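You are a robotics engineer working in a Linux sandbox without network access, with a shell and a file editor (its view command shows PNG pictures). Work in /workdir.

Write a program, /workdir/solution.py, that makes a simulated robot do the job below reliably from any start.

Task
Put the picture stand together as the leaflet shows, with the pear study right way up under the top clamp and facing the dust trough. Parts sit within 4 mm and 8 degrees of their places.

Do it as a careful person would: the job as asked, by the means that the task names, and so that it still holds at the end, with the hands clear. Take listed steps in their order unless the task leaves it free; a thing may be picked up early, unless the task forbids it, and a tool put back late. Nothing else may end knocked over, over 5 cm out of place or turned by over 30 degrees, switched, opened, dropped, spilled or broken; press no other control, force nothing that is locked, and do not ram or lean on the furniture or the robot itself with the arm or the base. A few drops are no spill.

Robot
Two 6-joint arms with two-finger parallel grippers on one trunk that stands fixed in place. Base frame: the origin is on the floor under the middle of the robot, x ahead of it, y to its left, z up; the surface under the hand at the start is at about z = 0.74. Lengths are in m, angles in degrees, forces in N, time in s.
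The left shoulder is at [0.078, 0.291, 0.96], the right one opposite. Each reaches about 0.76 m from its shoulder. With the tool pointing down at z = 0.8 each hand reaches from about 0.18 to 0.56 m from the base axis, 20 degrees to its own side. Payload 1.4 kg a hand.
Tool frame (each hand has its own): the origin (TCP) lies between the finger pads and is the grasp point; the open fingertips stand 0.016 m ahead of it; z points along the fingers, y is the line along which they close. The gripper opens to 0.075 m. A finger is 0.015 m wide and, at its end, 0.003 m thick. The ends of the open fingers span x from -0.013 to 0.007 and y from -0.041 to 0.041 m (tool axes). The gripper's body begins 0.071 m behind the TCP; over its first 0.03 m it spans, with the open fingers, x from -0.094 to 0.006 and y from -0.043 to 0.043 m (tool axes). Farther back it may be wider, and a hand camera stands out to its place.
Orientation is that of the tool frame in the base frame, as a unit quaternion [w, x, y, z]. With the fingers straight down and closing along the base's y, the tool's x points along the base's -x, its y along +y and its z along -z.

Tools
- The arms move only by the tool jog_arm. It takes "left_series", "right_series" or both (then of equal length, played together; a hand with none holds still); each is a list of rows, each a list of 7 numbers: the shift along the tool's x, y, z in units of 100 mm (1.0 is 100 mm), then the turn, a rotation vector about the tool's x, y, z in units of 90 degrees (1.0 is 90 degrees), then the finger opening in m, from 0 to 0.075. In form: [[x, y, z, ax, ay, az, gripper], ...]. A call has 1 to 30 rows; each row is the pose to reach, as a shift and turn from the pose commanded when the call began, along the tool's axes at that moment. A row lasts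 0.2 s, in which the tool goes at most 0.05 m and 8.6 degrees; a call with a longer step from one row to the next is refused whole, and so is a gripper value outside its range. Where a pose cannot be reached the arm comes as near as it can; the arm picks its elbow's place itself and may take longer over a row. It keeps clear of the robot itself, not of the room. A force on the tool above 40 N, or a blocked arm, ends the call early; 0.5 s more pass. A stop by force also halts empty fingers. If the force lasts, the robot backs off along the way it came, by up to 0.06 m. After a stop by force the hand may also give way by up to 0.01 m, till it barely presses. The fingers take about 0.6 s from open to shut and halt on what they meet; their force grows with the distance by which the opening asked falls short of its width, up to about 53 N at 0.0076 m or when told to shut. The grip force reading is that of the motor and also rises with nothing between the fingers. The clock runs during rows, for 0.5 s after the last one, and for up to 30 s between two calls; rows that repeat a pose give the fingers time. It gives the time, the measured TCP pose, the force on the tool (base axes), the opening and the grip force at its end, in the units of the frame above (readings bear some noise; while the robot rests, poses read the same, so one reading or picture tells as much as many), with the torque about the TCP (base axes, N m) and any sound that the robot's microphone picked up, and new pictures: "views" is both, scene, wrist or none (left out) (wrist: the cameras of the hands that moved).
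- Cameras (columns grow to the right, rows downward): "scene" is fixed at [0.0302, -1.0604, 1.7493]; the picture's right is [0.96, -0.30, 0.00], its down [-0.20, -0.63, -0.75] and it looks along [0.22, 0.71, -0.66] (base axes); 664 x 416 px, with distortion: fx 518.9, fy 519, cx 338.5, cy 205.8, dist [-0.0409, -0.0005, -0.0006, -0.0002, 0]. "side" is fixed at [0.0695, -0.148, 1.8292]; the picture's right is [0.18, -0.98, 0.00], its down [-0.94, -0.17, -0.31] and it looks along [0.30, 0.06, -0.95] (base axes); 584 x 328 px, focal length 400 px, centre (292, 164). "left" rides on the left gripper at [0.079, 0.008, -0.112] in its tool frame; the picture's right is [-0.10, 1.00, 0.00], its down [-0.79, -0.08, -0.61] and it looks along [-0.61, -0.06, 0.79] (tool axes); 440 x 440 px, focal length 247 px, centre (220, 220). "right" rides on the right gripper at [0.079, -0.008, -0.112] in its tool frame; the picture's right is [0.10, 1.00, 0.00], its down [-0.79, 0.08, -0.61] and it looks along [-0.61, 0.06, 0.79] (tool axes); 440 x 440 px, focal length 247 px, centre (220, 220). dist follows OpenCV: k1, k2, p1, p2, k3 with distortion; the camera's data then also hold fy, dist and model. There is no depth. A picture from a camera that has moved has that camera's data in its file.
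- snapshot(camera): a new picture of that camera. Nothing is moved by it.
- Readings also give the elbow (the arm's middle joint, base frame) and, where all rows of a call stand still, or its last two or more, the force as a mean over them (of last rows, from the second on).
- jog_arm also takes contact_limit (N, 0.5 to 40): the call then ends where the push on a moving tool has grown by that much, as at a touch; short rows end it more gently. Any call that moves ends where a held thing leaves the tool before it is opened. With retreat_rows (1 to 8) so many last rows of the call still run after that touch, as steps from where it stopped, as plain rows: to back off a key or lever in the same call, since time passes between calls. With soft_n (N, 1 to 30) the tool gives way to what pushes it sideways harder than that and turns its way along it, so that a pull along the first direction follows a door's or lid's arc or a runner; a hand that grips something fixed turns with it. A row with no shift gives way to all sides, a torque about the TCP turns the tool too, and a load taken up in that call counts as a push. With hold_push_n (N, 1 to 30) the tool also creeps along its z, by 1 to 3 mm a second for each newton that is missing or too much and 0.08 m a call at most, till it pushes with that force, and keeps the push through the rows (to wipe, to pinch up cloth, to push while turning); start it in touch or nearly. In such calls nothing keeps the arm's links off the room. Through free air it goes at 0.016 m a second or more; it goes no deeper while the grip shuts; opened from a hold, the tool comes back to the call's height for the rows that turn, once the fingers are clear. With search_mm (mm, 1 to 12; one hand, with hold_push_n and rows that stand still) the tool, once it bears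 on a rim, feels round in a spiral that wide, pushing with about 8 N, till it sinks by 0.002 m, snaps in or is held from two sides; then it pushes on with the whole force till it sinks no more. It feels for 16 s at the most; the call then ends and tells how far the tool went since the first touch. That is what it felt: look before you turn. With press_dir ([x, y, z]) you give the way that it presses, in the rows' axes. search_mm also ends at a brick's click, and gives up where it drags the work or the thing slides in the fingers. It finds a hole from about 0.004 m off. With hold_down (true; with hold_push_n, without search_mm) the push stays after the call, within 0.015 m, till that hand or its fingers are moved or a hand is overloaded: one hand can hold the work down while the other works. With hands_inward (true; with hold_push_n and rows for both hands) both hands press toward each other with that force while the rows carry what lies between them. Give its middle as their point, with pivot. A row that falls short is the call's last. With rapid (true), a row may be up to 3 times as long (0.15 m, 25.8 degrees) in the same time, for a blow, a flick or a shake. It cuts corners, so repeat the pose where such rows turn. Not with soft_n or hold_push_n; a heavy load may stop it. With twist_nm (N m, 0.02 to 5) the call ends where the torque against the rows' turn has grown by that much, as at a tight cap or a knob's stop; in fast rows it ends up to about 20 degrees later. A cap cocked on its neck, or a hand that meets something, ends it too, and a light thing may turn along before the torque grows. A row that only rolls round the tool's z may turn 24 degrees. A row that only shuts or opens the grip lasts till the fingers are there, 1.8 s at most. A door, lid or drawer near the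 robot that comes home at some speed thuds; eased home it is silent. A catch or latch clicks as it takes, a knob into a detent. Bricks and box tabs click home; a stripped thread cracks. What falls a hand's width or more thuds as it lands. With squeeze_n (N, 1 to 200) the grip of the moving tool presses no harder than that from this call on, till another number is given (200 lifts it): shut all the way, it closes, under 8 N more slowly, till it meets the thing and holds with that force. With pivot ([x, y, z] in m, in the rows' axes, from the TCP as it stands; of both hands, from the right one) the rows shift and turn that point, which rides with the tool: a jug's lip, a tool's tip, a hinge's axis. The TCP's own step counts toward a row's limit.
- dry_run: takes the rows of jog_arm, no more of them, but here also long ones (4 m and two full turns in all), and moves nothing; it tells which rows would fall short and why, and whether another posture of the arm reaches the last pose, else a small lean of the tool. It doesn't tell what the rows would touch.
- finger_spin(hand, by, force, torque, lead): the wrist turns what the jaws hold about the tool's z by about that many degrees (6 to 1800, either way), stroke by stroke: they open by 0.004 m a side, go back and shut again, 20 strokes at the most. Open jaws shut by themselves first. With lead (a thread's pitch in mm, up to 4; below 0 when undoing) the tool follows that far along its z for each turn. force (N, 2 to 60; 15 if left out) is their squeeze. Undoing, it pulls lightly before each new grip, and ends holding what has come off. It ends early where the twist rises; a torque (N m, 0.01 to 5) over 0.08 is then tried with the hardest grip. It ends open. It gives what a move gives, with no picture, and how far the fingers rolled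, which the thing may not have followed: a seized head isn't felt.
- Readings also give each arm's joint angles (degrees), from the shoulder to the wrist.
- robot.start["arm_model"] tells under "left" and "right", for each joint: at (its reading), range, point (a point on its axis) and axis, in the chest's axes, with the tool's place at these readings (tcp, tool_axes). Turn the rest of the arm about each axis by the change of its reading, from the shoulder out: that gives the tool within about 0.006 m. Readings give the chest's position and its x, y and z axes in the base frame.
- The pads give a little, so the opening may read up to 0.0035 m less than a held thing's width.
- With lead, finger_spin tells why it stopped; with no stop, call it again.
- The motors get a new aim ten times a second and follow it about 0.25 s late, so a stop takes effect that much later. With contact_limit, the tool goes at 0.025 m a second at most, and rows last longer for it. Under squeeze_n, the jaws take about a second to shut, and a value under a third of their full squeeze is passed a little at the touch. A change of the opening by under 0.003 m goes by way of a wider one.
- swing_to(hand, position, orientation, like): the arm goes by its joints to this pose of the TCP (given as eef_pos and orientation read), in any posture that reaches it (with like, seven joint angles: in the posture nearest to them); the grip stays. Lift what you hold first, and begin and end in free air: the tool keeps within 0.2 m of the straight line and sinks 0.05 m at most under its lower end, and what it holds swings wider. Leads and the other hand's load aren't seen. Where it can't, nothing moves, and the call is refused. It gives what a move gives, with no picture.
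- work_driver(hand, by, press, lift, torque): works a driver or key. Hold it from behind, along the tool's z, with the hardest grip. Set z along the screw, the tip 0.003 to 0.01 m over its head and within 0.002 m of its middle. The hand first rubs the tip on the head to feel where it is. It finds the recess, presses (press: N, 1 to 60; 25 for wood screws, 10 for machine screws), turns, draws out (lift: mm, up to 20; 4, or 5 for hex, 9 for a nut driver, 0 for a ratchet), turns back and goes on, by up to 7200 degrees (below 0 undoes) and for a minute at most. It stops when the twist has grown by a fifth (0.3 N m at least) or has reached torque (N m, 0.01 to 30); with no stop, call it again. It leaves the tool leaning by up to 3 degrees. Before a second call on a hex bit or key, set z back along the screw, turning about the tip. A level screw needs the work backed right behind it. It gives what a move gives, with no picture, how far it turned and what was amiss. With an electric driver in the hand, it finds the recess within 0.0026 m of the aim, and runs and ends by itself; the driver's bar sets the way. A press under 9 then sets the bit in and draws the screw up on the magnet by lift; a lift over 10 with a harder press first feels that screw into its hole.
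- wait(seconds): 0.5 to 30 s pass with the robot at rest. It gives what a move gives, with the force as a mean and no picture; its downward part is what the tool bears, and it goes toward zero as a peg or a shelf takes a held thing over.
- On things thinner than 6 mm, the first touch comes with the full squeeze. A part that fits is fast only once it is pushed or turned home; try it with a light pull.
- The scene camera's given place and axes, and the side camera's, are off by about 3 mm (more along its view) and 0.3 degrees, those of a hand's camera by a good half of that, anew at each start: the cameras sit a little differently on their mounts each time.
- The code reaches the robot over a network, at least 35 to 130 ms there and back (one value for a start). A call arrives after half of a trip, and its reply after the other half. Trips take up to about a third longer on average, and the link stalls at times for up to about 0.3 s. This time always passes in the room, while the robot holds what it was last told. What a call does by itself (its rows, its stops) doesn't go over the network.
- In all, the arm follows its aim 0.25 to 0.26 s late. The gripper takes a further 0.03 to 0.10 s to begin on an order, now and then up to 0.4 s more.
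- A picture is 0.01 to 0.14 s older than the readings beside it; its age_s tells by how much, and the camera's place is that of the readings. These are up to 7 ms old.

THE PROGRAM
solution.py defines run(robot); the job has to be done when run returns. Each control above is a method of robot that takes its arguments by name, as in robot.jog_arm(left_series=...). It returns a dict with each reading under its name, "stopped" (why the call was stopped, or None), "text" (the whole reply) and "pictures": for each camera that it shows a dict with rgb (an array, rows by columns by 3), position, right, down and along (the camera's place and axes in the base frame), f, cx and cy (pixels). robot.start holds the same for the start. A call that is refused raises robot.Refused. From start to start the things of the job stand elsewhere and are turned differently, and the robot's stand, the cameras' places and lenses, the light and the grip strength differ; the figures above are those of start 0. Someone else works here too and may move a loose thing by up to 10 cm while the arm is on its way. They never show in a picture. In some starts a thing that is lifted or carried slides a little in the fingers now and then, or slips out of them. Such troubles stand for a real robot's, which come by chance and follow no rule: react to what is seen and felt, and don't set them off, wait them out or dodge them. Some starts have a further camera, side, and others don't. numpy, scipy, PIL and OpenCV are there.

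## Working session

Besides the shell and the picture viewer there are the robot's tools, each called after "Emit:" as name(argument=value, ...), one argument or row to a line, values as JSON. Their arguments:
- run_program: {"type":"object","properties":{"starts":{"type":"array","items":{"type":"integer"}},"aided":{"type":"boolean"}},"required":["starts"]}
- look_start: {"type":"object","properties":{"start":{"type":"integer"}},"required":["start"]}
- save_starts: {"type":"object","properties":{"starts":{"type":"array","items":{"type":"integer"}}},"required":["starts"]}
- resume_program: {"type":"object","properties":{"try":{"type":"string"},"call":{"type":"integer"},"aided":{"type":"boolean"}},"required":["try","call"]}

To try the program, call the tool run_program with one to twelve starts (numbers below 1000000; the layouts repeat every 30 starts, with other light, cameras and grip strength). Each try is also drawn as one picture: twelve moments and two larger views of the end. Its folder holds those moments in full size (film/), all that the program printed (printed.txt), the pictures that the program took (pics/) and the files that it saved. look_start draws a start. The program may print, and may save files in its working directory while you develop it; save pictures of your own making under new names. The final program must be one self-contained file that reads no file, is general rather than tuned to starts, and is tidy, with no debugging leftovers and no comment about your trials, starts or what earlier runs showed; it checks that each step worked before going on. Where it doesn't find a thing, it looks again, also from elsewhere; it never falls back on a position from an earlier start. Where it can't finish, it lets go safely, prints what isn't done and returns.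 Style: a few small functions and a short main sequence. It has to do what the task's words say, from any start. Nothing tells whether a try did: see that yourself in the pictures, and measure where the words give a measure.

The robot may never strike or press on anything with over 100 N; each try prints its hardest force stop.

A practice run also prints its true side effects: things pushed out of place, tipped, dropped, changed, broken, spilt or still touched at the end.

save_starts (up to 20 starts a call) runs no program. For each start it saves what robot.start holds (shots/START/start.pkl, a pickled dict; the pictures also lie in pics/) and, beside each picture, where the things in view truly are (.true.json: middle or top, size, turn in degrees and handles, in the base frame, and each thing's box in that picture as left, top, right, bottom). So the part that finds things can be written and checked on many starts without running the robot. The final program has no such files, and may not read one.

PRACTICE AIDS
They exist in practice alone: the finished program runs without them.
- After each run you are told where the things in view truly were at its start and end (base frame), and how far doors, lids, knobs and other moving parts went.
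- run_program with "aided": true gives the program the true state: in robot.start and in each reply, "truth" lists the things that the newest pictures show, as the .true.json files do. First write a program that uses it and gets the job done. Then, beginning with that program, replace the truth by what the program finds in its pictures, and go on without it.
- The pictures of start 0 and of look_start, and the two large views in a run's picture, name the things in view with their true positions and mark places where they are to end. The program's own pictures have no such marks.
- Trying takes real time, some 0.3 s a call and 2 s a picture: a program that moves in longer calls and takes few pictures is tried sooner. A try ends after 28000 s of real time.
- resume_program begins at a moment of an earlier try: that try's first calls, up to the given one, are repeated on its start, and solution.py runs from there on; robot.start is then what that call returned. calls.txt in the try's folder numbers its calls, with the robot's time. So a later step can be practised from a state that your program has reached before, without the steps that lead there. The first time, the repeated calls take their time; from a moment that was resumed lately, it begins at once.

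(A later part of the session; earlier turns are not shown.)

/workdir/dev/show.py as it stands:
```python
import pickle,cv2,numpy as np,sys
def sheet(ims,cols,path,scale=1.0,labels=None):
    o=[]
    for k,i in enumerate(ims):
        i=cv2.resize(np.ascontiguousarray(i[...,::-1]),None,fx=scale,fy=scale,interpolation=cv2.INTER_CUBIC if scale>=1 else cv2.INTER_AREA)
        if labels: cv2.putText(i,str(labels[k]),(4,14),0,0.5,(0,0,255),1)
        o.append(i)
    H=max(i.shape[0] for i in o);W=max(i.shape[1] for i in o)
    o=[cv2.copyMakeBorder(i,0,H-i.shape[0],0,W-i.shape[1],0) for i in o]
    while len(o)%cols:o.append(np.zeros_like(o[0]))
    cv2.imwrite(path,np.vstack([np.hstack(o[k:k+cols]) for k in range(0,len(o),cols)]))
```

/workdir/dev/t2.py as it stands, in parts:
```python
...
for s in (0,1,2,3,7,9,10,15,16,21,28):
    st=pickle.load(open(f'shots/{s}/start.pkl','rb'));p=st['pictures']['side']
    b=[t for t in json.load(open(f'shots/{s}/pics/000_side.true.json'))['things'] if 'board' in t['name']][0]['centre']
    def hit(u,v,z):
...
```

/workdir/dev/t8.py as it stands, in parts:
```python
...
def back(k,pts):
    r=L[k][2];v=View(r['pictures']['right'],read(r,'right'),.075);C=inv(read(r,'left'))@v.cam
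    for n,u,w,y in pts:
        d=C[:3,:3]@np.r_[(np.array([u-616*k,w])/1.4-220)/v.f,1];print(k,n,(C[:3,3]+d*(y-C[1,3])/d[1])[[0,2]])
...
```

```bash
cd /workdir; mkdir -p src
cat > src/p1_geometry.py <<'EOF'
"""Puts the picture stand together: uprights, ledge, dust trough, pear study, top clamp.

Box models of the parts are fitted to the edges in the hand cameras' pictures, which gives both
the parts' poses and the hands' true poses. A planner picks hand and grasp for each part and
passes it to the other hand where needed. The free hand watches each fitting from the side.
Poses are 4 x 4 matrices, lengths in m, joint angles in degrees.
"""
from itertools import product

import cv2
import numpy as np
from scipy.spatial.transform import Rotation

MM, DEG = 0.001, np.pi / 180
X, Y, Z = np.eye(3)
RANDOM = np.random.default_rng(0)


class Trouble(Exception):
    """A step did not go as planned."""


# ---------------------------------------------------------------- poses

def twist(v):
    """The pose(s) given by a shift and a rotation vector."""
    v = np.asarray(v, float)
    T = np.tile(np.eye(4), v.shape[:-1] + (1, 1))
    T[..., :3, 3] = v[..., :3]
    if v[..., 3:].any():
        R = Rotation.from_rotvec(v[..., 3:].reshape(-1, 3)).as_matrix()
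        T[..., :3, :3] = R.reshape(v.shape[:-1] + (3, 3))
    return T


def untwist(T):
    return np.concatenate([T[..., :3, 3], Rotation.from_matrix(T[..., :3, :3]).as_rotvec()], -1)


def shift(p):
    return twist(np.concatenate([p, np.zeros_like(p)], -1))


def slide(axis, lengths):
    return shift(np.multiply.outer(lengths, axis))


def turn(axis, degrees):
    v = np.multiply.outer(degrees, axis) * DEG
    return twist(np.concatenate([np.zeros_like(v), v], -1))


def inv(T):
    return np.linalg.inv(T)


def rotate(T, vectors):
    return vectors @ np.swapaxes(T[..., :3, :3], -1, -2)


def apply(T, points):
    return rotate(T, points) + T[..., None, :3, 3]


def norm(v):
    return np.sqrt(np.einsum("...i,...i", v, v))


def unit(v):
    return v / (norm(v)[..., None] + 1e-12)


def apart(A, B):
    """Distance and angle (degrees) between poses."""
    v = untwist(inv(A) @ B)
    return norm(v[..., :3]), norm(v[..., 3:]) / DEG


def spread(mm, degrees):
    """Standard deviations of a pose, along and about its three axes."""
    return np.r_[np.ones(3) * mm * MM, np.ones(3) * degrees * DEG]


EOF
cat > src/p2_parts.py <<'EOF'
# ---------------------------------------------------------------- shapes of the things

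def box(x0, x1, y0, y1, z0, z1):
    return np.array([[x0, y0, z0], [x1, y1, z1]]) * MM


def posts(x, ys, side, z0, z1):
    return [box(x - side / 2, x + side / 2, y - side / 2, y + side / 2, z0, z1) for y in ys]


def carve(solid, hole):
    """The boxes that are left of one box when another is cut out of it."""
    if (np.minimum(solid[1], hole[1]) <= np.maximum(solid[0], hole[0])).any():
        return [solid]
    solid, pieces = solid.copy(), []
    for axis, end in product((1, 0, 2), (0, 1)):
        if solid[0, axis] < hole[end, axis] < solid[1, axis]:
            pieces.append(solid.copy())
            pieces[-1][1 - end, axis] = solid[end, axis] = hole[end, axis]
    return pieces


def box_distance(boxes, points):
    points = points[..., None, :]
    return norm(np.maximum(np.maximum(boxes[:, 0] - points, points - boxes[:, 1]), 0)).min(-1)


def box_crossed(boxes, eyes, points):
    eyes, slope = eyes[..., None, :], 1 / (points - eyes + 1e-12)[..., None, :]
    a, b = (boxes[:, 0] - eyes) * slope, (boxes[:, 1] - eyes) * slope
    near, far = np.minimum(a, b).max(-1), np.maximum(a, b).min(-1)
    return ((near < far) & (near < 1) & (far > 0)).any(-1)


class Shape:
    """A solid made of boxes, with points strewn along its edges."""

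    def __init__(self, solids, holes=()):
        for hole in holes:
            solids = [piece for solid in solids for piece in carve(solid, hole)]
        self.boxes = np.array(solids)
        self.bounds = np.array([self.boxes[:, 0].min(0), self.boxes[:, 1].max(0)])
        self.corners = np.array(list(product(*self.bounds.T)))
        points, axis = self.box_edges()
        axes = np.eye(3)
        quarters = np.array([a * axes[axis - 1] + b * axes[axis - 2] for a in (-1, 1) for b in (-1, 1)])
        filled = box_distance(self.boxes, points + 0.1 * MM * quarters) == 0
        edge = filled.sum(0) % 2 == 1
        self.points, self.along = points[edge], axes[axis[edge]]
        self.outward = -(quarters * filled[..., None]).sum(0)[edge]

    def box_edges(self):
        rows = []
        for bounds, axis in product(self.boxes, range(3)):
            low, high = bounds[:, axis]
            step = 12 * MM if high - low > 0.28 else 4 * MM
            values = list(bounds.T)
            values[axis] = np.arange(np.ceil((low + MM) / step), (high - MM) / step) * step
            rows += product(*values, [axis])
        rows = np.unique(np.round(rows, 6), axis=0)
        return rows[:, :3], rows[:, 3].astype(int)

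    def distance(self, points):
        distance = box_distance(self.bounds[None], points)
        near = distance < 0.07
        distance[near] = box_distance(self.boxes, points[near])
        return distance

    def hides(self, eyes, points):
        eyes, points = np.broadcast_arrays(eyes, points)
        hidden = box_crossed(self.bounds[None], eyes, points)
        hidden[hidden] = box_crossed(self.boxes, eyes[hidden], points[hidden])
        return hidden


# Sizes in mm. In each shape x runs from the stand's front to its back and z is up.
BOARD = Shape([box(-150, 150, -380, 380, -10, 0), box(60, 100, -365, -165, 0, 22)]
              + posts(105, (220, 310), 35.6, 0, 30)
              + [box(x - 30, x + 30, y - 4.5, y + 4.5, 0, z) for x, z in ((-100, 8), (0, 18)) for y in (180, 340)],
              posts(105, (220, 310), 20.4, 4, 30) + [box(76.5, 83.5, -357, -173, 4, 22)])
FOOT = Shape([box(-75, 75, -125, 125, 0, 22)] + posts(30, (-85, 85), 35, 22, 58),
             posts(30, (-85, 85), 18.8, 0, 58) + [box(-59.3, -16.7, -91.2, 91.2, 16, 22)])
UPRIGHT = Shape(posts(0, (0,), 18, -110, 110))
LEDGE = Shape([box(-25, 25, -108, 108, -10, 10)],
              posts(9, (-85, 85), 19, -10, 10) + [box(-16, -10, -91.2, 91.2, 2, 10)])
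TROUGH = Shape([box(-20, 20, -90, 90, -11, 11)], [box(-18.5, 18.5, -88.5, 88.5, -9.5, 11)])
STUDY = Shape([box(-2.5, 2.5, -90, 90, -65, 65)])
CLAMP = Shape([box(-25, 25, -108, 108, 0, 14), box(-25, -17, -50, 50, -14, 0)], posts(9, (-85, 85), 19, 0, 14))
ROOM = Shape([box(195, 1000, -1000, 1000, 700, 740), box(-300, 160, -445, 445, 700, 835)])
LEAFLET = Shape([box(0, 100, -310, 270, 0, 320)])
BOARD_TOP = 0.75


class Thing:
    """A shape with a pose, which rides on its parent: another thing, a hand or nothing."""

    def __init__(self, name, shape, parent=None, at=None):
        self.name, self.shape, self.parent = name, shape, parent
        self.local = None if at is None else shift(np.array(at) * MM)

    @property
    def pose(self):
        return self.parent.pose @ self.local if self.parent else self.local

    @property
    def pivot(self):
        """The frame about which the thing is apt to shift: the fingers if it is held."""
        return self.parent.pose if self.held else self.pose

    @property
    def held(self):
        return isinstance(self.parent, Arm)

    def put(self, pose, parent=None):
        self.parent, self.local = parent, inv(parent.pose) @ pose if parent else pose

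    def nudge(self, v):
        self.put(self.pivot @ twist(v) @ inv(self.pivot) @ self.pose, self.parent)

    def chain(self):
        return [self] + (self.parent.chain() if self.parent else [])


EOF
cat > src/p3_arm.py <<'EOF'
# ---------------------------------------------------------------- the arms

UPPER_ARM, FOREARM, FOREARM_BEND, WRIST, SHOULDER_OUT = 0.264, 0.2523, 13.76, 0.074, 0.02
WRIST_TO_TOOL = np.array([0.044, 0.0, 0.1663])
FRICTION = np.array([0.4, 1.1, 0.6, 0.55, 0.7, 0.6])  # degrees by which a moving joint trails its aim
STIFFNESS = np.array([80, 80, 80, 40, 10, 10]) * DEG  # N m per degree
WIDE_OPEN = 0.075
# Standard deviations of what lies between readings and truth. Per joint: offset, sag under the
# hand's weight, gain and play; last the shifts of the shoulder and of the camera.
ARM_ERRORS = np.array([[3, 3, 3, 4, 2.5, 2.5], [1, 1, 1, 8, 8, 1], [0.006] * 6,
                       [0.12, 0.1, 0.1, 0.2, 0.25, 0.2], np.array([25, 25, 5, 1.5, 1.5, 1.5]) * MM])
FINGER = [(0.016, -0.005, 0.003), (0.004, -0.013, 0.005), (-0.008, -0.023, 0.007), (-0.024, -0.036, 0.013),
          (-0.04, -0.052, 0.02), (-0.06, -0.092, 0.0245)]  # sections: z, x of the back edge, thickness
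HAND_BALLS = np.array([(x, y, -0.084, 0.024) for x in (-0.008, -0.044, -0.08) for y in (-0.027, 0, 0.027)]
                      + [(-0.044, 0, z, 0.037) for z in (-0.115, -0.145, -0.175)]
                      + [(x, 0, -0.125, 0.014) for x in (0.005, 0.03, 0.055)] + [(0.087, 0, -0.123, 0.026)])
LINK_BALLS = [np.array([(0, 0, z, 0.05) for z in (0.06, 0.13, 0.2, 0.264)]),
              np.array([(-0.03, 0, 0.06, 0.05), (-0.02, 0, 0.12, 0.045), (-0.01, 0, 0.18, 0.045), (0, 0, 0.25, 0.048)]),
              np.array([(-0.058, 0, 0.074, 0.048), (-0.03, 0, 0.03, 0.04)])]


def hand_balls(opening):
    """Balls (x, y, z, radius) that fill a hand, in its tool frame."""
    fingers = [(x, side * (opening + thick) / 2, min(z, 0.0145), thick / 2) for z, back, thick in FINGER
               for x in np.linspace(back + thick / 2, 0.008 - thick / 2, 3) for side in (-1, 1)]
    return np.vstack([fingers, HAND_BALLS])


def ball_gap(points, radii, others, other_radii):
    """The least gap between two sets of balls; the first set may come in many poses."""
    squares = (points ** 2).sum(-1)[..., None] + (others ** 2).sum(-1) - 2 * points @ others.T
    return ((np.sqrt(np.abs(squares)) - other_radii).min(-1) - radii).min(-1)


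class Linkage:
    """An arm's kinematics, with a running estimate of how it differs from its readings."""

    def __init__(self, name, start):
        model = start["arm_model"][name]
        self.sign = -1 if name == "left" else 1
        self.base = np.add(start["chest position"], model["point"][0][:2] + model["point"][1][2:])
        self.limits = np.delete(model["range"], 2, 0).T
        self.errors, self.doubt = np.zeros((5, 6)), np.diag(ARM_ERRORS.ravel() ** 2)

    def links(self, q):
        """Frames of the upper arm, forearm, wrist and tool."""
        q = np.moveaxis(q, -1, 0)
        upper = shift(self.base) @ turn(Z, self.sign * q[0]) @ slide(X, SHOULDER_OUT) @ turn(Y, q[1])
        fore = upper @ slide(Z, UPPER_ARM) @ turn(Y, q[2] - FOREARM_BEND)
        wrist = fore @ slide(Z, FOREARM) @ turn(Y, q[3] + FOREARM_BEND)
        hand = wrist @ slide(Z, WRIST) @ turn(X, self.sign * (q[4] - 90)) @ turn(Z, self.sign * q[5])
        return upper, fore, wrist, hand @ shift(WRIST_TO_TOOL)

    def solve(self, T):
        """Joint angles for tool pose(s), and the reach that is left to spare."""
        R = T[..., :3, :3]
        x, y, z = np.moveaxis(T[..., :3, 3] - R @ WRIST_TO_TOOL - self.base, -1, 0)
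        yaw = np.arctan2(y, x)
        out, side, up = np.moveaxis(turn(Z, -yaw / DEG)[..., :3, :3] @ R, (-2, -1), (0, 1))
        pitch = np.arctan2(out[2], up[2]) % (2 * np.pi)
        r, h = np.hypot(x, y) - SHOULDER_OUT - WRIST * np.sin(pitch), z - WRIST * np.cos(pitch)
        bend = np.arccos(np.clip((r * r + h * h - UPPER_ARM ** 2 - FOREARM ** 2) / (2 * UPPER_ARM * FOREARM), -1, 1))
        shoulder = np.arctan2(r, h) - np.arctan2(FOREARM * np.sin(bend), UPPER_ARM + FOREARM * np.cos(bend))
        elbow = bend + FOREARM_BEND * DEG
        q = [self.sign * yaw, shoulder, elbow, pitch - shoulder - elbow,
             np.arccos(np.clip(self.sign * side[2], -1, 1)), self.sign * np.arctan2(side[0], side[1])]
        return np.stack(q, -1) / DEG, UPPER_ARM + FOREARM - np.hypot(r, h)

    def jacobian(self, q):
        """The tool's motion in its own frame for one degree of each joint."""
        return untwist(inv(self.links(q)[3]) @ self.links(q + 0.01 * np.eye(6))[3]).T / 0.01

    def error_terms(self, q):
        """How much of its offset, sag, gain and play shows in each joint at these angles."""
        upper, fore, wrist, tool = self.links(q)
        weight, levers = apply(tool, HAND_BALLS[9:10, :3])[..., 0, :], np.zeros_like(q)
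        for joint, frame in enumerate((upper, fore, wrist, wrist @ slide(Z, WRIST) @ turn(Z, 90)), 1):
            levers[..., joint] = np.cross(frame[..., :3, 1], weight - frame[..., :3, 3])[..., 2]
        return np.stack([np.ones_like(q), levers, q - self.limits.mean(0), np.ones_like(q)], -2)

    def joint_errors(self, q):
        return (self.error_terms(q) * self.errors[:4]).sum(-2)

    def true_links(self, q):
        links = [shift(self.errors[4, :3]) @ link for link in self.links(q + self.joint_errors(q))]
        return links[:3] + [links[3] @ shift(self.errors[4, 3:])]

    def reach(self, T):
        """The readings at which the tool is truly at pose(s) T, and the margin to the arm's limits."""
        q, spare = self.solve(shift(-self.errors[4, :3]) @ T @ shift(-self.errors[4, 3:]))
        q = q - self.joint_errors(q)
        margins = np.minimum(q - self.limits[0], self.limits[1] - q) - [0, 0, 0, 0, 12, 0]
        return q, np.minimum(margins.min(-1), np.minimum(spare / MM, q[..., 2] - FOREARM_BEND - 10))

    def error_effects(self, q):
        """The tool's motion for one unit of each of the arm's errors."""
        J, tool = self.jacobian(q + self.joint_errors(q)), self.true_links(q)[3]
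        shifts = np.vstack([np.hstack([tool[:3, :3].T, np.eye(3)]), np.zeros((3, 6))])
        return np.hstack([J * terms for terms in self.error_terms(q)] + [shifts])

    def tool_doubt(self, q):
        effects = self.error_effects(q)
        return effects @ self.doubt @ effects.T + np.diag(spread(0.1, 0.03) ** 2)

    def learn(self, q, seen, seen_doubt):
        """Kalman update from the tool's pose as the camera has found it."""
        before = self.tool_doubt(q)
        gain = self.doubt @ self.error_effects(q).T @ inv(before)
        for _ in range(2):
            self.errors += (gain @ untwist(inv(self.true_links(q)[3]) @ seen)).reshape(5, 6)
        self.doubt -= gain @ (before - seen_doubt) @ gain.T

    def forget_play(self, travel):
        keep = np.ones((5, 6))
        keep[3] = 0.95 * np.exp(-travel / 4)
        self.errors *= keep
        self.doubt = self.doubt * np.outer(keep, keep) + np.diag(((1 - keep ** 2) * ARM_ERRORS ** 2).ravel())

    def balls(self, q, opening):
        """Centres and radii of balls that fill the whole arm."""
        sets = LINK_BALLS + [hand_balls(opening)]
        centres = [apply(link, balls[:, :3]) for link, balls in zip(self.true_links(q), sets)]
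        return np.concatenate(centres, -2), np.vstack(sets)[:, 3]


class Arm(Linkage):
    """Moves one arm; `q` are its readings and `pose` is where its tool truly is."""

    def __init__(self, robot, name):
        super().__init__(name, robot.start)
        self.robot, self.name, self.grip = robot, name, WIDE_OPEN
        self.lean, self.trim = np.zeros(6), np.zeros(6)
        self.read(robot.start)
        self.aim = self.links(self.q)[3]
        picture = robot.start["pictures"][name]
        camera = shift(picture["position"])
        camera[:3, :3] = np.c_[picture["right"], picture["down"], picture["along"]]
        self.mount = twist(untwist(inv(self.aim) @ camera))
        self.focal, self.centre = picture["f"], np.array([picture["cx"], picture["cy"]]) - 0.5
        self.size = picture["rgb"].shape[:2]

    @property
    def pivot(self):
        return self.pose

    def nudge(self, v):
        self.pose = self.pose @ twist(v)

    def chain(self):
        return [self]

    def read(self, reply):
        rotation = Rotation.from_quat(np.roll(reply[self.name + "_orientation"], -1))
        self.q = self.solve(twist(np.r_[reply[self.name + "_eef_pos"], rotation.as_rotvec()]))[0]
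        self.opening = reply[self.name + "_gripper_width"]
        self.pose = self.true_links(self.q)[3]

    def send(self, aims, **options):
        """Plays poses as rows, cutting steps that are too long for a row."""
        poses = [self.aim]
        for aim in aims:
            step = untwist(inv(poses[-1]) @ aim)
            count = int(max(norm(step[:3]) / 0.047, norm(step[3:]) / (8.2 * DEG))) + 1
            poses += list(poses[-1] @ twist(np.outer(np.arange(1, count + 1) / count, step)))
        for first in range(1, len(poses), 30):
            batch, before = np.array(poses[first:first + 30]), self.q
            rows = np.c_[untwist(inv(self.aim) @ batch) / spread(100, 90), np.full(len(batch), self.grip)]
            reply = self.robot.jog_arm(**{self.name + "_series": rows.tolist()}, **options)
            self.read(reply)
            self.forget_play(np.abs(self.q - before))
            self.aim = batch[-1]
            if reply["stopped"]:
                self.aim, self.lean = self.links(self.q)[3], np.zeros(6)
                raise Trouble(reply["stopped"])

    def follow(self, path, press=0.0, **options):
        """Goes through joint angles, leading each joint by its friction and pressing down (N)."""
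        aims, last = [], self.q
        down = self.jacobian(self.q)[:3].T @ -self.pose[2, :3] / DEG / STIFFNESS
        for q in path:
            self.lean, last = np.clip(self.lean + (q - last) / 0.25, -1, 1), q
            aims.append(q + self.lean * FRICTION + self.trim + press * down)
        self.send(self.links(np.array(aims + aims[-1:]))[3], **options)

    def glide(self, goal, pace=0.012, **options):
        """Goes straight to a pose, by `pace` m a row."""
        step = untwist(inv(self.pose) @ goal)
        count = int(max(norm(step[:3]), 0.2 * norm(step[3:])) / pace) + 1
        path, margin = self.reach(self.pose @ twist(np.outer(np.arange(1, count + 1) / count, step)))
        if margin.min() < -3 or np.abs(np.diff(np.vstack([self.q, path]), axis=0)).max() > 30:
            raise Trouble("a straight move is out of reach")
        self.follow(path, **options)

    def settle(self, goal, within=1.5 * MM, points=np.zeros((1, 3)), tries=4):
        """Glides to a pose through free air and trims until points of the tool frame are there."""
        for _ in range(tries):
            self.glide(goal)
            if norm(apply(goal, points) - apply(self.pose, points)).max() < within:
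                return
            self.trim = np.clip(self.trim + 0.4 * (self.reach(goal)[0] - self.q), -1.5, 1.5)

    def set_grip(self, opening, **options):
        self.grip = opening
        self.send([self.aim], **options)


EOF
cat > src/p4_vision.py <<'EOF'
# ---------------------------------------------------------------- seeing

def pixels(arm, points):
    """Where points of the camera's frame show in its picture."""
    return points[..., :2] / np.maximum(points[..., 2:], MM) * arm.focal + arm.centre


def lookup(image, uv, *layer):
    index = np.clip(uv + 0.5, 0, np.array(image.shape[:-3:-1]) - 1).astype(int)
    return image[(*layer, index[..., 1], index[..., 0])]


def open_field(arm, other=None):
    """The pixels of a hand's camera that neither its own gripper nor the other arm covers."""
    field = np.ones(arm.size, np.uint8)
    hulls = [[(x, side * (arm.opening / 2 + y), z) for z, back, thick in pair for x in (0.008, back) for y in (0, thick)]
             for side in (-1, 1) for pair in zip(FINGER, FINGER[1:] + [(-0.074, -0.094, 0.0245)])]
    for hull in hulls + [list(product((0.008, -0.094), (-0.043, 0.043), (-0.063, -0.125)))]:
        outline = pixels(arm, apply(inv(arm.mount), np.array(hull)))
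        cv2.fillConvexPoly(field, cv2.convexHull(outline.round().astype(np.int32)), 0)
    if other:
        centres, radii = other.balls(other.q, other.opening)
        for centre, radius in zip(apply(inv(arm.pose @ arm.mount), centres), radii):
            if centre[2] > 0.4 * norm(centre):
                cv2.circle(field, pixels(arm, centre).astype(int).tolist(), int(radius / centre[2] * arm.focal), 0, -1)
    return cv2.erode(field, np.ones((9, 9), np.uint8), borderValue=0) > 0


class View:
    """A picture from a hand's camera, taken where the hand is now."""

    def __init__(self, arm, other, picture):
        self.arm, self.rgb, self.field = arm, picture["rgb"].astype(np.float32), open_field(arm, other)
        smooth = cv2.GaussianBlur(self.rgb, (0, 0), 0.7)
        dx, dy = cv2.Sobel(smooth, -1, 1, 0) / 8, cv2.Sobel(smooth, -1, 0, 1) / 8
        cosine, sine = (dx * dx - dy * dy).sum(-1), (2 * dx * dy).sum(-1)
        contrast = np.sqrt(np.hypot(cosine, sine)) / (smooth.mean(-1) + 40)
        strength, angle = np.clip((contrast - 0.015) / (contrast + 0.04), 0, 1), np.arctan2(sine, cosine)
        layers = [strength * self.field * np.exp(4 * np.cos(angle - k * np.pi / 6) - 4) for k in range(12)]
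        self.edges = {0: (255 * np.array(layers)).astype(np.uint8)}

    @property
    def camera(self):
        return self.arm.pose @ self.arm.mount

    def agreement(self, poses, points, along, blur):
        """How well edge points lie on like-running edges, for each of their poses in the world."""
        if blur not in self.edges:
            disc = cv2.getStructuringElement(cv2.MORPH_ELLIPSE, (blur | 1, blur | 1))
            self.edges[blur] = np.array([cv2.GaussianBlur(cv2.dilate(layer, disc), (0, 0), 0.5 * blur) * self.field
                                         for layer in self.edges[0]])
        poses = (inv(self.camera) @ poses).astype(np.float32)
        points, along = apply(poses, points.astype(np.float32)), rotate(poses, along.astype(np.float32))
        run = along[..., :2] * points[..., 2:] - points[..., :2] * along[..., 2:]
        layer = np.round(np.arctan2(run[..., 0], -run[..., 1]) * 12 / np.pi).astype(int) % 12
        return lookup(self.edges[blur], pixels(self.arm, points), layer).mean(-1) / 255

    def outline(self, thing, things):
        """The thing's edge points that should show, and their directions, in the world."""
        shape, pose, camera = thing.shape, thing.pose, self.camera
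        points = apply(pose, shape.points + 0.2 * MM * shape.outward)
        shown = np.flatnonzero(lookup(self.field, pixels(self.arm, apply(inv(camera), points))))
        for other in things:
            back = inv(other.pose)
            shown = shown[~other.shape.hides((back @ camera)[:3, 3], apply(back, points[shown]))]
        return apply(pose, shape.points[shown]), rotate(pose, shape.along[shown])

    def misses(self, points, along, reach):
        """Per edge point: pixels to the nearest edge, its weight, and pixels per m of motion."""
        camera = self.camera
        points, along = apply(inv(camera), points), rotate(inv(camera), along)
        run = unit(along[:, :2] * points[:, 2:] - points[:, :2] * along[:, 2:])
        across, steps = run[:, ::-1] * [-1, 1], np.arange(-reach - 1, reach + 1.1, 0.5)
        line = pixels(self.arm, points)[:, None] + steps[:, None] * across[:, None]
        colours = sum(cv2.remap(self.rgb, (line + k * run[:, None]).astype(np.float32), None, cv2.INTER_CUBIC)
                      for k in (-1, 0, 1)) / 3
        change = norm(colours[:, 2:] - colours[:, :-2])
        before, here, after = change[:, :-2], change[:, 1:-1], change[:, 2:]
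        peak = (here >= before) & (here > after) & lookup(self.field, line[:, 2:-2])
        contrast = peak * here / (colours[:, 2:-2].mean(-1) + 40)
        offsets = steps[2:-2] + 0.25 * peak * (before - after) / np.minimum(before - 2 * here + after, -1e-6)
        best = np.arange(len(points)), (contrast / (contrast + 0.15) * np.exp(-(offsets / reach) ** 2)).argmax(1)
        weight = np.clip((contrast[best] - 0.025) / 0.06, 0, 1) / (1 + (3 * offsets[best] / reach) ** 2)
        slope = np.c_[across, -(across * points[:, :2]).sum(1) / points[:, 2]] * self.arm.focal / points[:, 2:]
        return offsets[best], weight, rotate(camera, slope)


def search(score, doubt, blurs, count=500):
    """Narrows a random cloud of small motions down to the one that scores best."""
    root, kept, width = np.linalg.cholesky(doubt), np.zeros((1, 6)), 1.3
    for blur in blurs:
        picks = kept[RANDOM.integers(len(kept), size=(3, count))]
        cloud = np.vstack([kept, picks[0] + 0.5 * (picks[1] - picks[2]) + width * RANDOM.normal(size=(count, 6))])
        merit = score(twist(cloud @ root.T), blur) - 0.002 * (cloud ** 2).sum(1)
        kept, width = cloud[np.argsort(-merit)[:25]], width * 0.45
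    return root @ kept[0]


def thinned(points, along, count):
    some = RANDOM.permutation(len(points))[:count]
    return points[some], along[some]


def align_hand(view, things, landmarks):
    """Roughly corrects a hand's pose, so that things at known places fit its picture."""
    arm, outlines = view.arm, [view.outline(thing, things) for thing in landmarks]
    points, along = thinned(*map(np.vstack, zip(*outlines)), 200)
    doubt, tool = arm.tool_doubt(arm.q), arm.pose
    blurs, count = ((14, 10, 8, 6, 4, 2, 2), 1500) if doubt[3:, 3:].trace() > (1.5 * DEG) ** 2 else ((4, 2, 2), 200)
    if len(points) > 60:
        arm.nudge(search(lambda moves, blur: view.agreement(tool @ inv(tool @ moves), points, along, blur),
                         doubt, blurs, count))


def align_thing(views, things, thing, slack):
    """Roughly corrects a thing's pose, within its slack."""
    outlines = [(view, *thinned(*view.outline(thing, things), 120)) for view in views]
    outlines, pivot = [outline for outline in outlines if len(outline[1]) > 20], thing.pivot

    def score(moves, blur):
        return np.mean([view.agreement(pivot @ moves @ inv(pivot), *edges, blur) for view, *edges in outlines], 0)

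    if outlines:
        thing.nudge(search(score, np.diag(slack ** 2), (8, 6, 4, 2, 2, 0)))


def refine(views, things, doubts, fitted=None):
    """Fits the poses of hands and things, each held back by its doubt; gives the doubts left."""
    slots = {node: slice(6 * k, 6 * k + 6) for k, node in enumerate(doubts)}
    moved, prior = np.zeros(6 * len(slots)), np.zeros((6 * len(slots),) * 2)
    for node, slot in slots.items():
        prior[slot, slot] = inv(doubts[node])
    outlines = [(view, thing, inv(thing.pose), *view.outline(thing, things))
                for view in views for thing in fitted or things]
    for reach in (4, 3, 2.5, 2, 1.5, 1.5):
        normal, pull = prior.copy(), -prior @ moved
        for view, thing, undo, points, along in (outline for outline in outlines if len(outline[3])):
            points, along = apply(thing.pose @ undo, points), rotate(thing.pose @ undo, along)
            offsets, weight, slope = view.misses(points, along, reach)
            J = np.zeros((len(points), len(moved)))
            for node, sign in [(view.arm, -1)] + [(node, 1) for node in thing.chain()]:
                if node in slots:
                    back = inv(node.pivot)
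                    J[:, slots[node]] += sign * np.c_[rotate(back, slope), np.cross(apply(back, points), rotate(back, slope))]
            normal += J.T @ (J * weight[:, None])
            pull += J.T @ (weight * offsets)
        step = np.linalg.solve(normal, pull)
        moved += step
        for node, slot in slots.items():
            node.nudge(step[slot])
    return {node: inv(normal)[slot, slot] for node, slot in slots.items()}


def support(views, things, subjects):
    """The share of the subjects' visible edges that the pictures bear out; low if few show."""
    outlines = [(view, *view.outline(thing, things)) for view in views for thing in subjects]
    weights = [view.misses(points, along, 2.5)[1] for view, points, along in outlines if len(points)]
    return np.concatenate(weights + [np.zeros(15)]).mean()


def sightings(view, things, thing, rest, count=6):
    """Likely poses for a thing that lies anywhere in the picture, turned up as in `rest`."""
    shape, camera = thing.shape, view.camera
    top = rotate(rest, shape.outward)[:, 2] > 0.5
    rows, columns = np.nonzero(view.field[::7, ::7])
    rays = rotate(camera, np.c_[(np.c_[columns, rows] * 7 - view.arm.centre) / view.arm.focal, np.ones(len(rows))])
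    rays = rays[unit(rays)[:, 2] < -0.4]
    height = BOARD_TOP + 3 * MM - rotate(rest, shape.corners)[:, 2].min()
    spots = camera[:3, 3] + rays * (height - camera[2, 3]) / rays[:, 2:]
    poses = (shift(spots)[:, None] @ turn(Z, np.arange(0, 180, 6)) @ rest).reshape(-1, 4, 4)
    for sample, kept in ((24, 3000), (120, 600)):
        edges = thinned(shape.points[top], shape.along[top], sample)
        poses = poses[np.argsort(-view.agreement(poses, *edges, 8))[:kept]]
    spine = np.linspace(*shape.bounds, 9)[1:-1] * (np.ptp(shape.bounds, axis=0) > 0.1)
    for other in things:
        inside = other.shape.distance(apply(inv(other.pose) @ poses, spine)) < 3 * MM
        poses = poses[inside.mean(1) < 0.5]
    found = []
    while len(poses) and len(found) < count:
        found.append(poses[0])
        distance, angle = apart(poses[0], poses)
        poses = poses[(distance > 0.015) | (np.abs(angle - 90) < 78)]
    return found


EOF
cat > dev/t9.py <<'EOF'
import sys,pickle,json,glob,time;sys.path.insert(0,'dev')
from show import sheet
for f in sorted(glob.glob('src/p[1-4]*.py')):exec(compile(open(f).read(),f,'exec'))
np.set_printoptions(precision=2,suppress=True,linewidth=200)
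class R: pass
for s in range(30):
    r=R();r.start=pickle.load(open(f'shots/{s}/start.pkl','rb'));tr={t['name']:t for t in json.load(open(f'shots/{s}/pics/000_side.true.json'))['things']}
    A=[Arm(r,h) for h in('left','right')];o=[]
    for a,b in (A,A[::-1]):
        t=time.time();v=View(a,b,r.start['pictures'][a.name])
        board=Thing('board',BOARD,None,(440,-150,750));foot=Thing('foot',FOOT,board,(20,0,0));th=[board,foot,Thing('u',UPRIGHT,board,(105,220,114)),Thing('u',UPRIGHT,board,(105,310,114)),Thing('s',STUDY,board,(80,-265,69))]
        P=np.vstack([apply(inv(board.pose)@x.pose,x.shape.points[x.shape.outward[:,2]>0]) for x in th[:2]]);D=np.vstack([x.shape.along[x.shape.outward[:,2]>0] for x in th[:2]])
        poses=twist(RANDOM.uniform([.3,-.45,.75,-.06,-.06,-.3],[.6,.15,.75,.06,.06,.3],(30000,6)))
        for n,k in((50,2000),(400,300)):poses=poses[np.argsort(-v.agreement(poses,*thinned(P,D,n),10))[:k]]
        res=[]
        for k in range(5):
            if not len(poses):break
            board.put(poses[0]);poses=poses[apart(poses[0],poses)[0]>.03];a.read(r.start)
            align_hand(v,th,th);refine([v],th,{a:a.tool_doubt(a.q)});res.append((support([v],th,th),a.links(a.q)[3]@inv(a.pose)@board.pose))
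        res.sort(key=lambda x:-x[0]);o+=[a.name,np.array([x[0] for x in res[:3]]),((res[0][1][:2,3]-tr['picture stand work board']['centre'][:2])*1000).round(),round(time.time()-t,1)]
    print(s,*o)
EOF
./py dev/t9.py
```

```text
0 left [0.75 0.73 0.41] [13. -2.] 1.4 right [0.72 0.72 0.72] [  3. -20.] 1.2
1 left [0.71 0.71 0.71] [10. -2.] 1.3 right [0.74 0.74 0.72] [-5. 17.] 1.3
2 left [0.24 0.24 0.22] [  8. 354.] 1.2 right [0.67 0.67 0.67] [ 1. -2.] 1.3
3 left [0.69 0.25 0.24] [-17.  -4.] 1.4 right [0.75 0.74 0.74] [-6.  9.] 1.3
4 left [0.32 0.28 0.27] [117. -29.] 1.3 right [0.71 0.71 0.71] [  3. -12.] 1.1
5 left [0.74 0.26 0.23] [-6. -3.] 1.3 right [0.78 0.78 0.78] [-2.  5.] 1.2
6 left [0.77 0.77 0.77] [13.  9.] 1.4 right [0.72 0.71 0.7 ] [ -6. -15.] 1.1
7 left [0.72 0.71 0.7 ] [33. 12.] 1.3 right [0.75 0.75 0.75] [-1. 20.] 1.2
8 left [0.7  0.24 0.18] [-23. -10.] 1.3 right [0.85 0.69 0.64] [15. -9.] 1.2
9 left [0.31 0.27 0.22] [132. -18.] 1.3 right [0.85 0.5  0.42] [  9. -13.] 1.1
10 left [0.32 0.28 0.22] [128. -22.] 1.3 right [0.76 0.76 0.76] [ -1. -26.] 1.2
11 left [0.75 0.26 0.24] [-2. 13.] 1.3 right [0.74 0.73 0.22] [-10.   0.] 1.3
12 left [0.23 0.22 0.22] [  8. 225.] 1.3 right [0.84 0.84 0.84] [ 20. -21.] 1.1
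13 left [0.24 0.24 0.23] [ 63. 179.] 1.3 right [0.78 0.78 0.77] [  4. -16.] 1.2
14 left [0.28 0.25 0.23] [ 29. 209.] 1.3 right [0.75 0.75 0.73] [ -8. -31.] 1.2
15 left [0.73 0.34 0.32] [-23.  12.] 1.3 right [0.78 0.78 0.78] [ 12. -17.] 1.1
16 left [0.79 0.78 0.27] [-17.  -5.] 1.3 right [0.75 0.75 0.75] [-5.  9.] 1.2
17 left [0.78 0.27 0.24] [2. 8.] 1.3 right [0.83 0.83 0.83] [ 14. -29.] 1.1
18 left [0.27 0.22 0.22] [ 29. 215.] 1.3 right [0.76 0.76 0.65] [-11.   6.] 1.2
19 left [0.73 0.73 0.25] [-31.  20.] 1.3 right [0.77 0.77 0.66] [-4. -7.] 1.2
20 left [0.2  0.2  0.19] [-119.  281.] 1.3 right [0.75 0.75 0.74] [-5. -7.] 1.2
21 left [0.2  0.16 0.16] [165. 278.] 1.3 right [0.82 0.82 0.82] [ 17. -14.] 1.1
22 left [0.78 0.28 0.28] [ 1. -0.] 1.2 right [0.77 0.77 0.74] [-12.  -3.] 1.1
23 left [0.71 0.25 0.24] [-32.  -8.] 1.3 right [0.75 0.75 0.75] [-14.  24.] 1.3
24 left [0.27 0.27 0.23] [ 73. 181.] 1.3 right [0.85 0.85 0.85] [ 10. -22.] 1.2
25 left [0.76 0.76 0.53] [-2.  2.] 1.3 right [0.69 0.69 0.67] [ 1. 32.] 1.2
26 left [0.2  0.19 0.19] [  9. 247.] 1.4 right [0.79 0.79 0.79] [14. -2.] 1.1
27 left [0.25 0.25 0.22] [ 43. 189.] 1.3 right [0.75 0.74 0.74] [-4. 35.] 1.1
28 left [0.73 0.73 0.31] [6. 3.] 1.3 right [0.86 0.4  0.36] [-13.   5.] 1.1
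29 left [0.69 0.23 0.19] [ 5. -9.] 1.3 right [0.85 0.77 0.68] [15. -8.] 1.2
```

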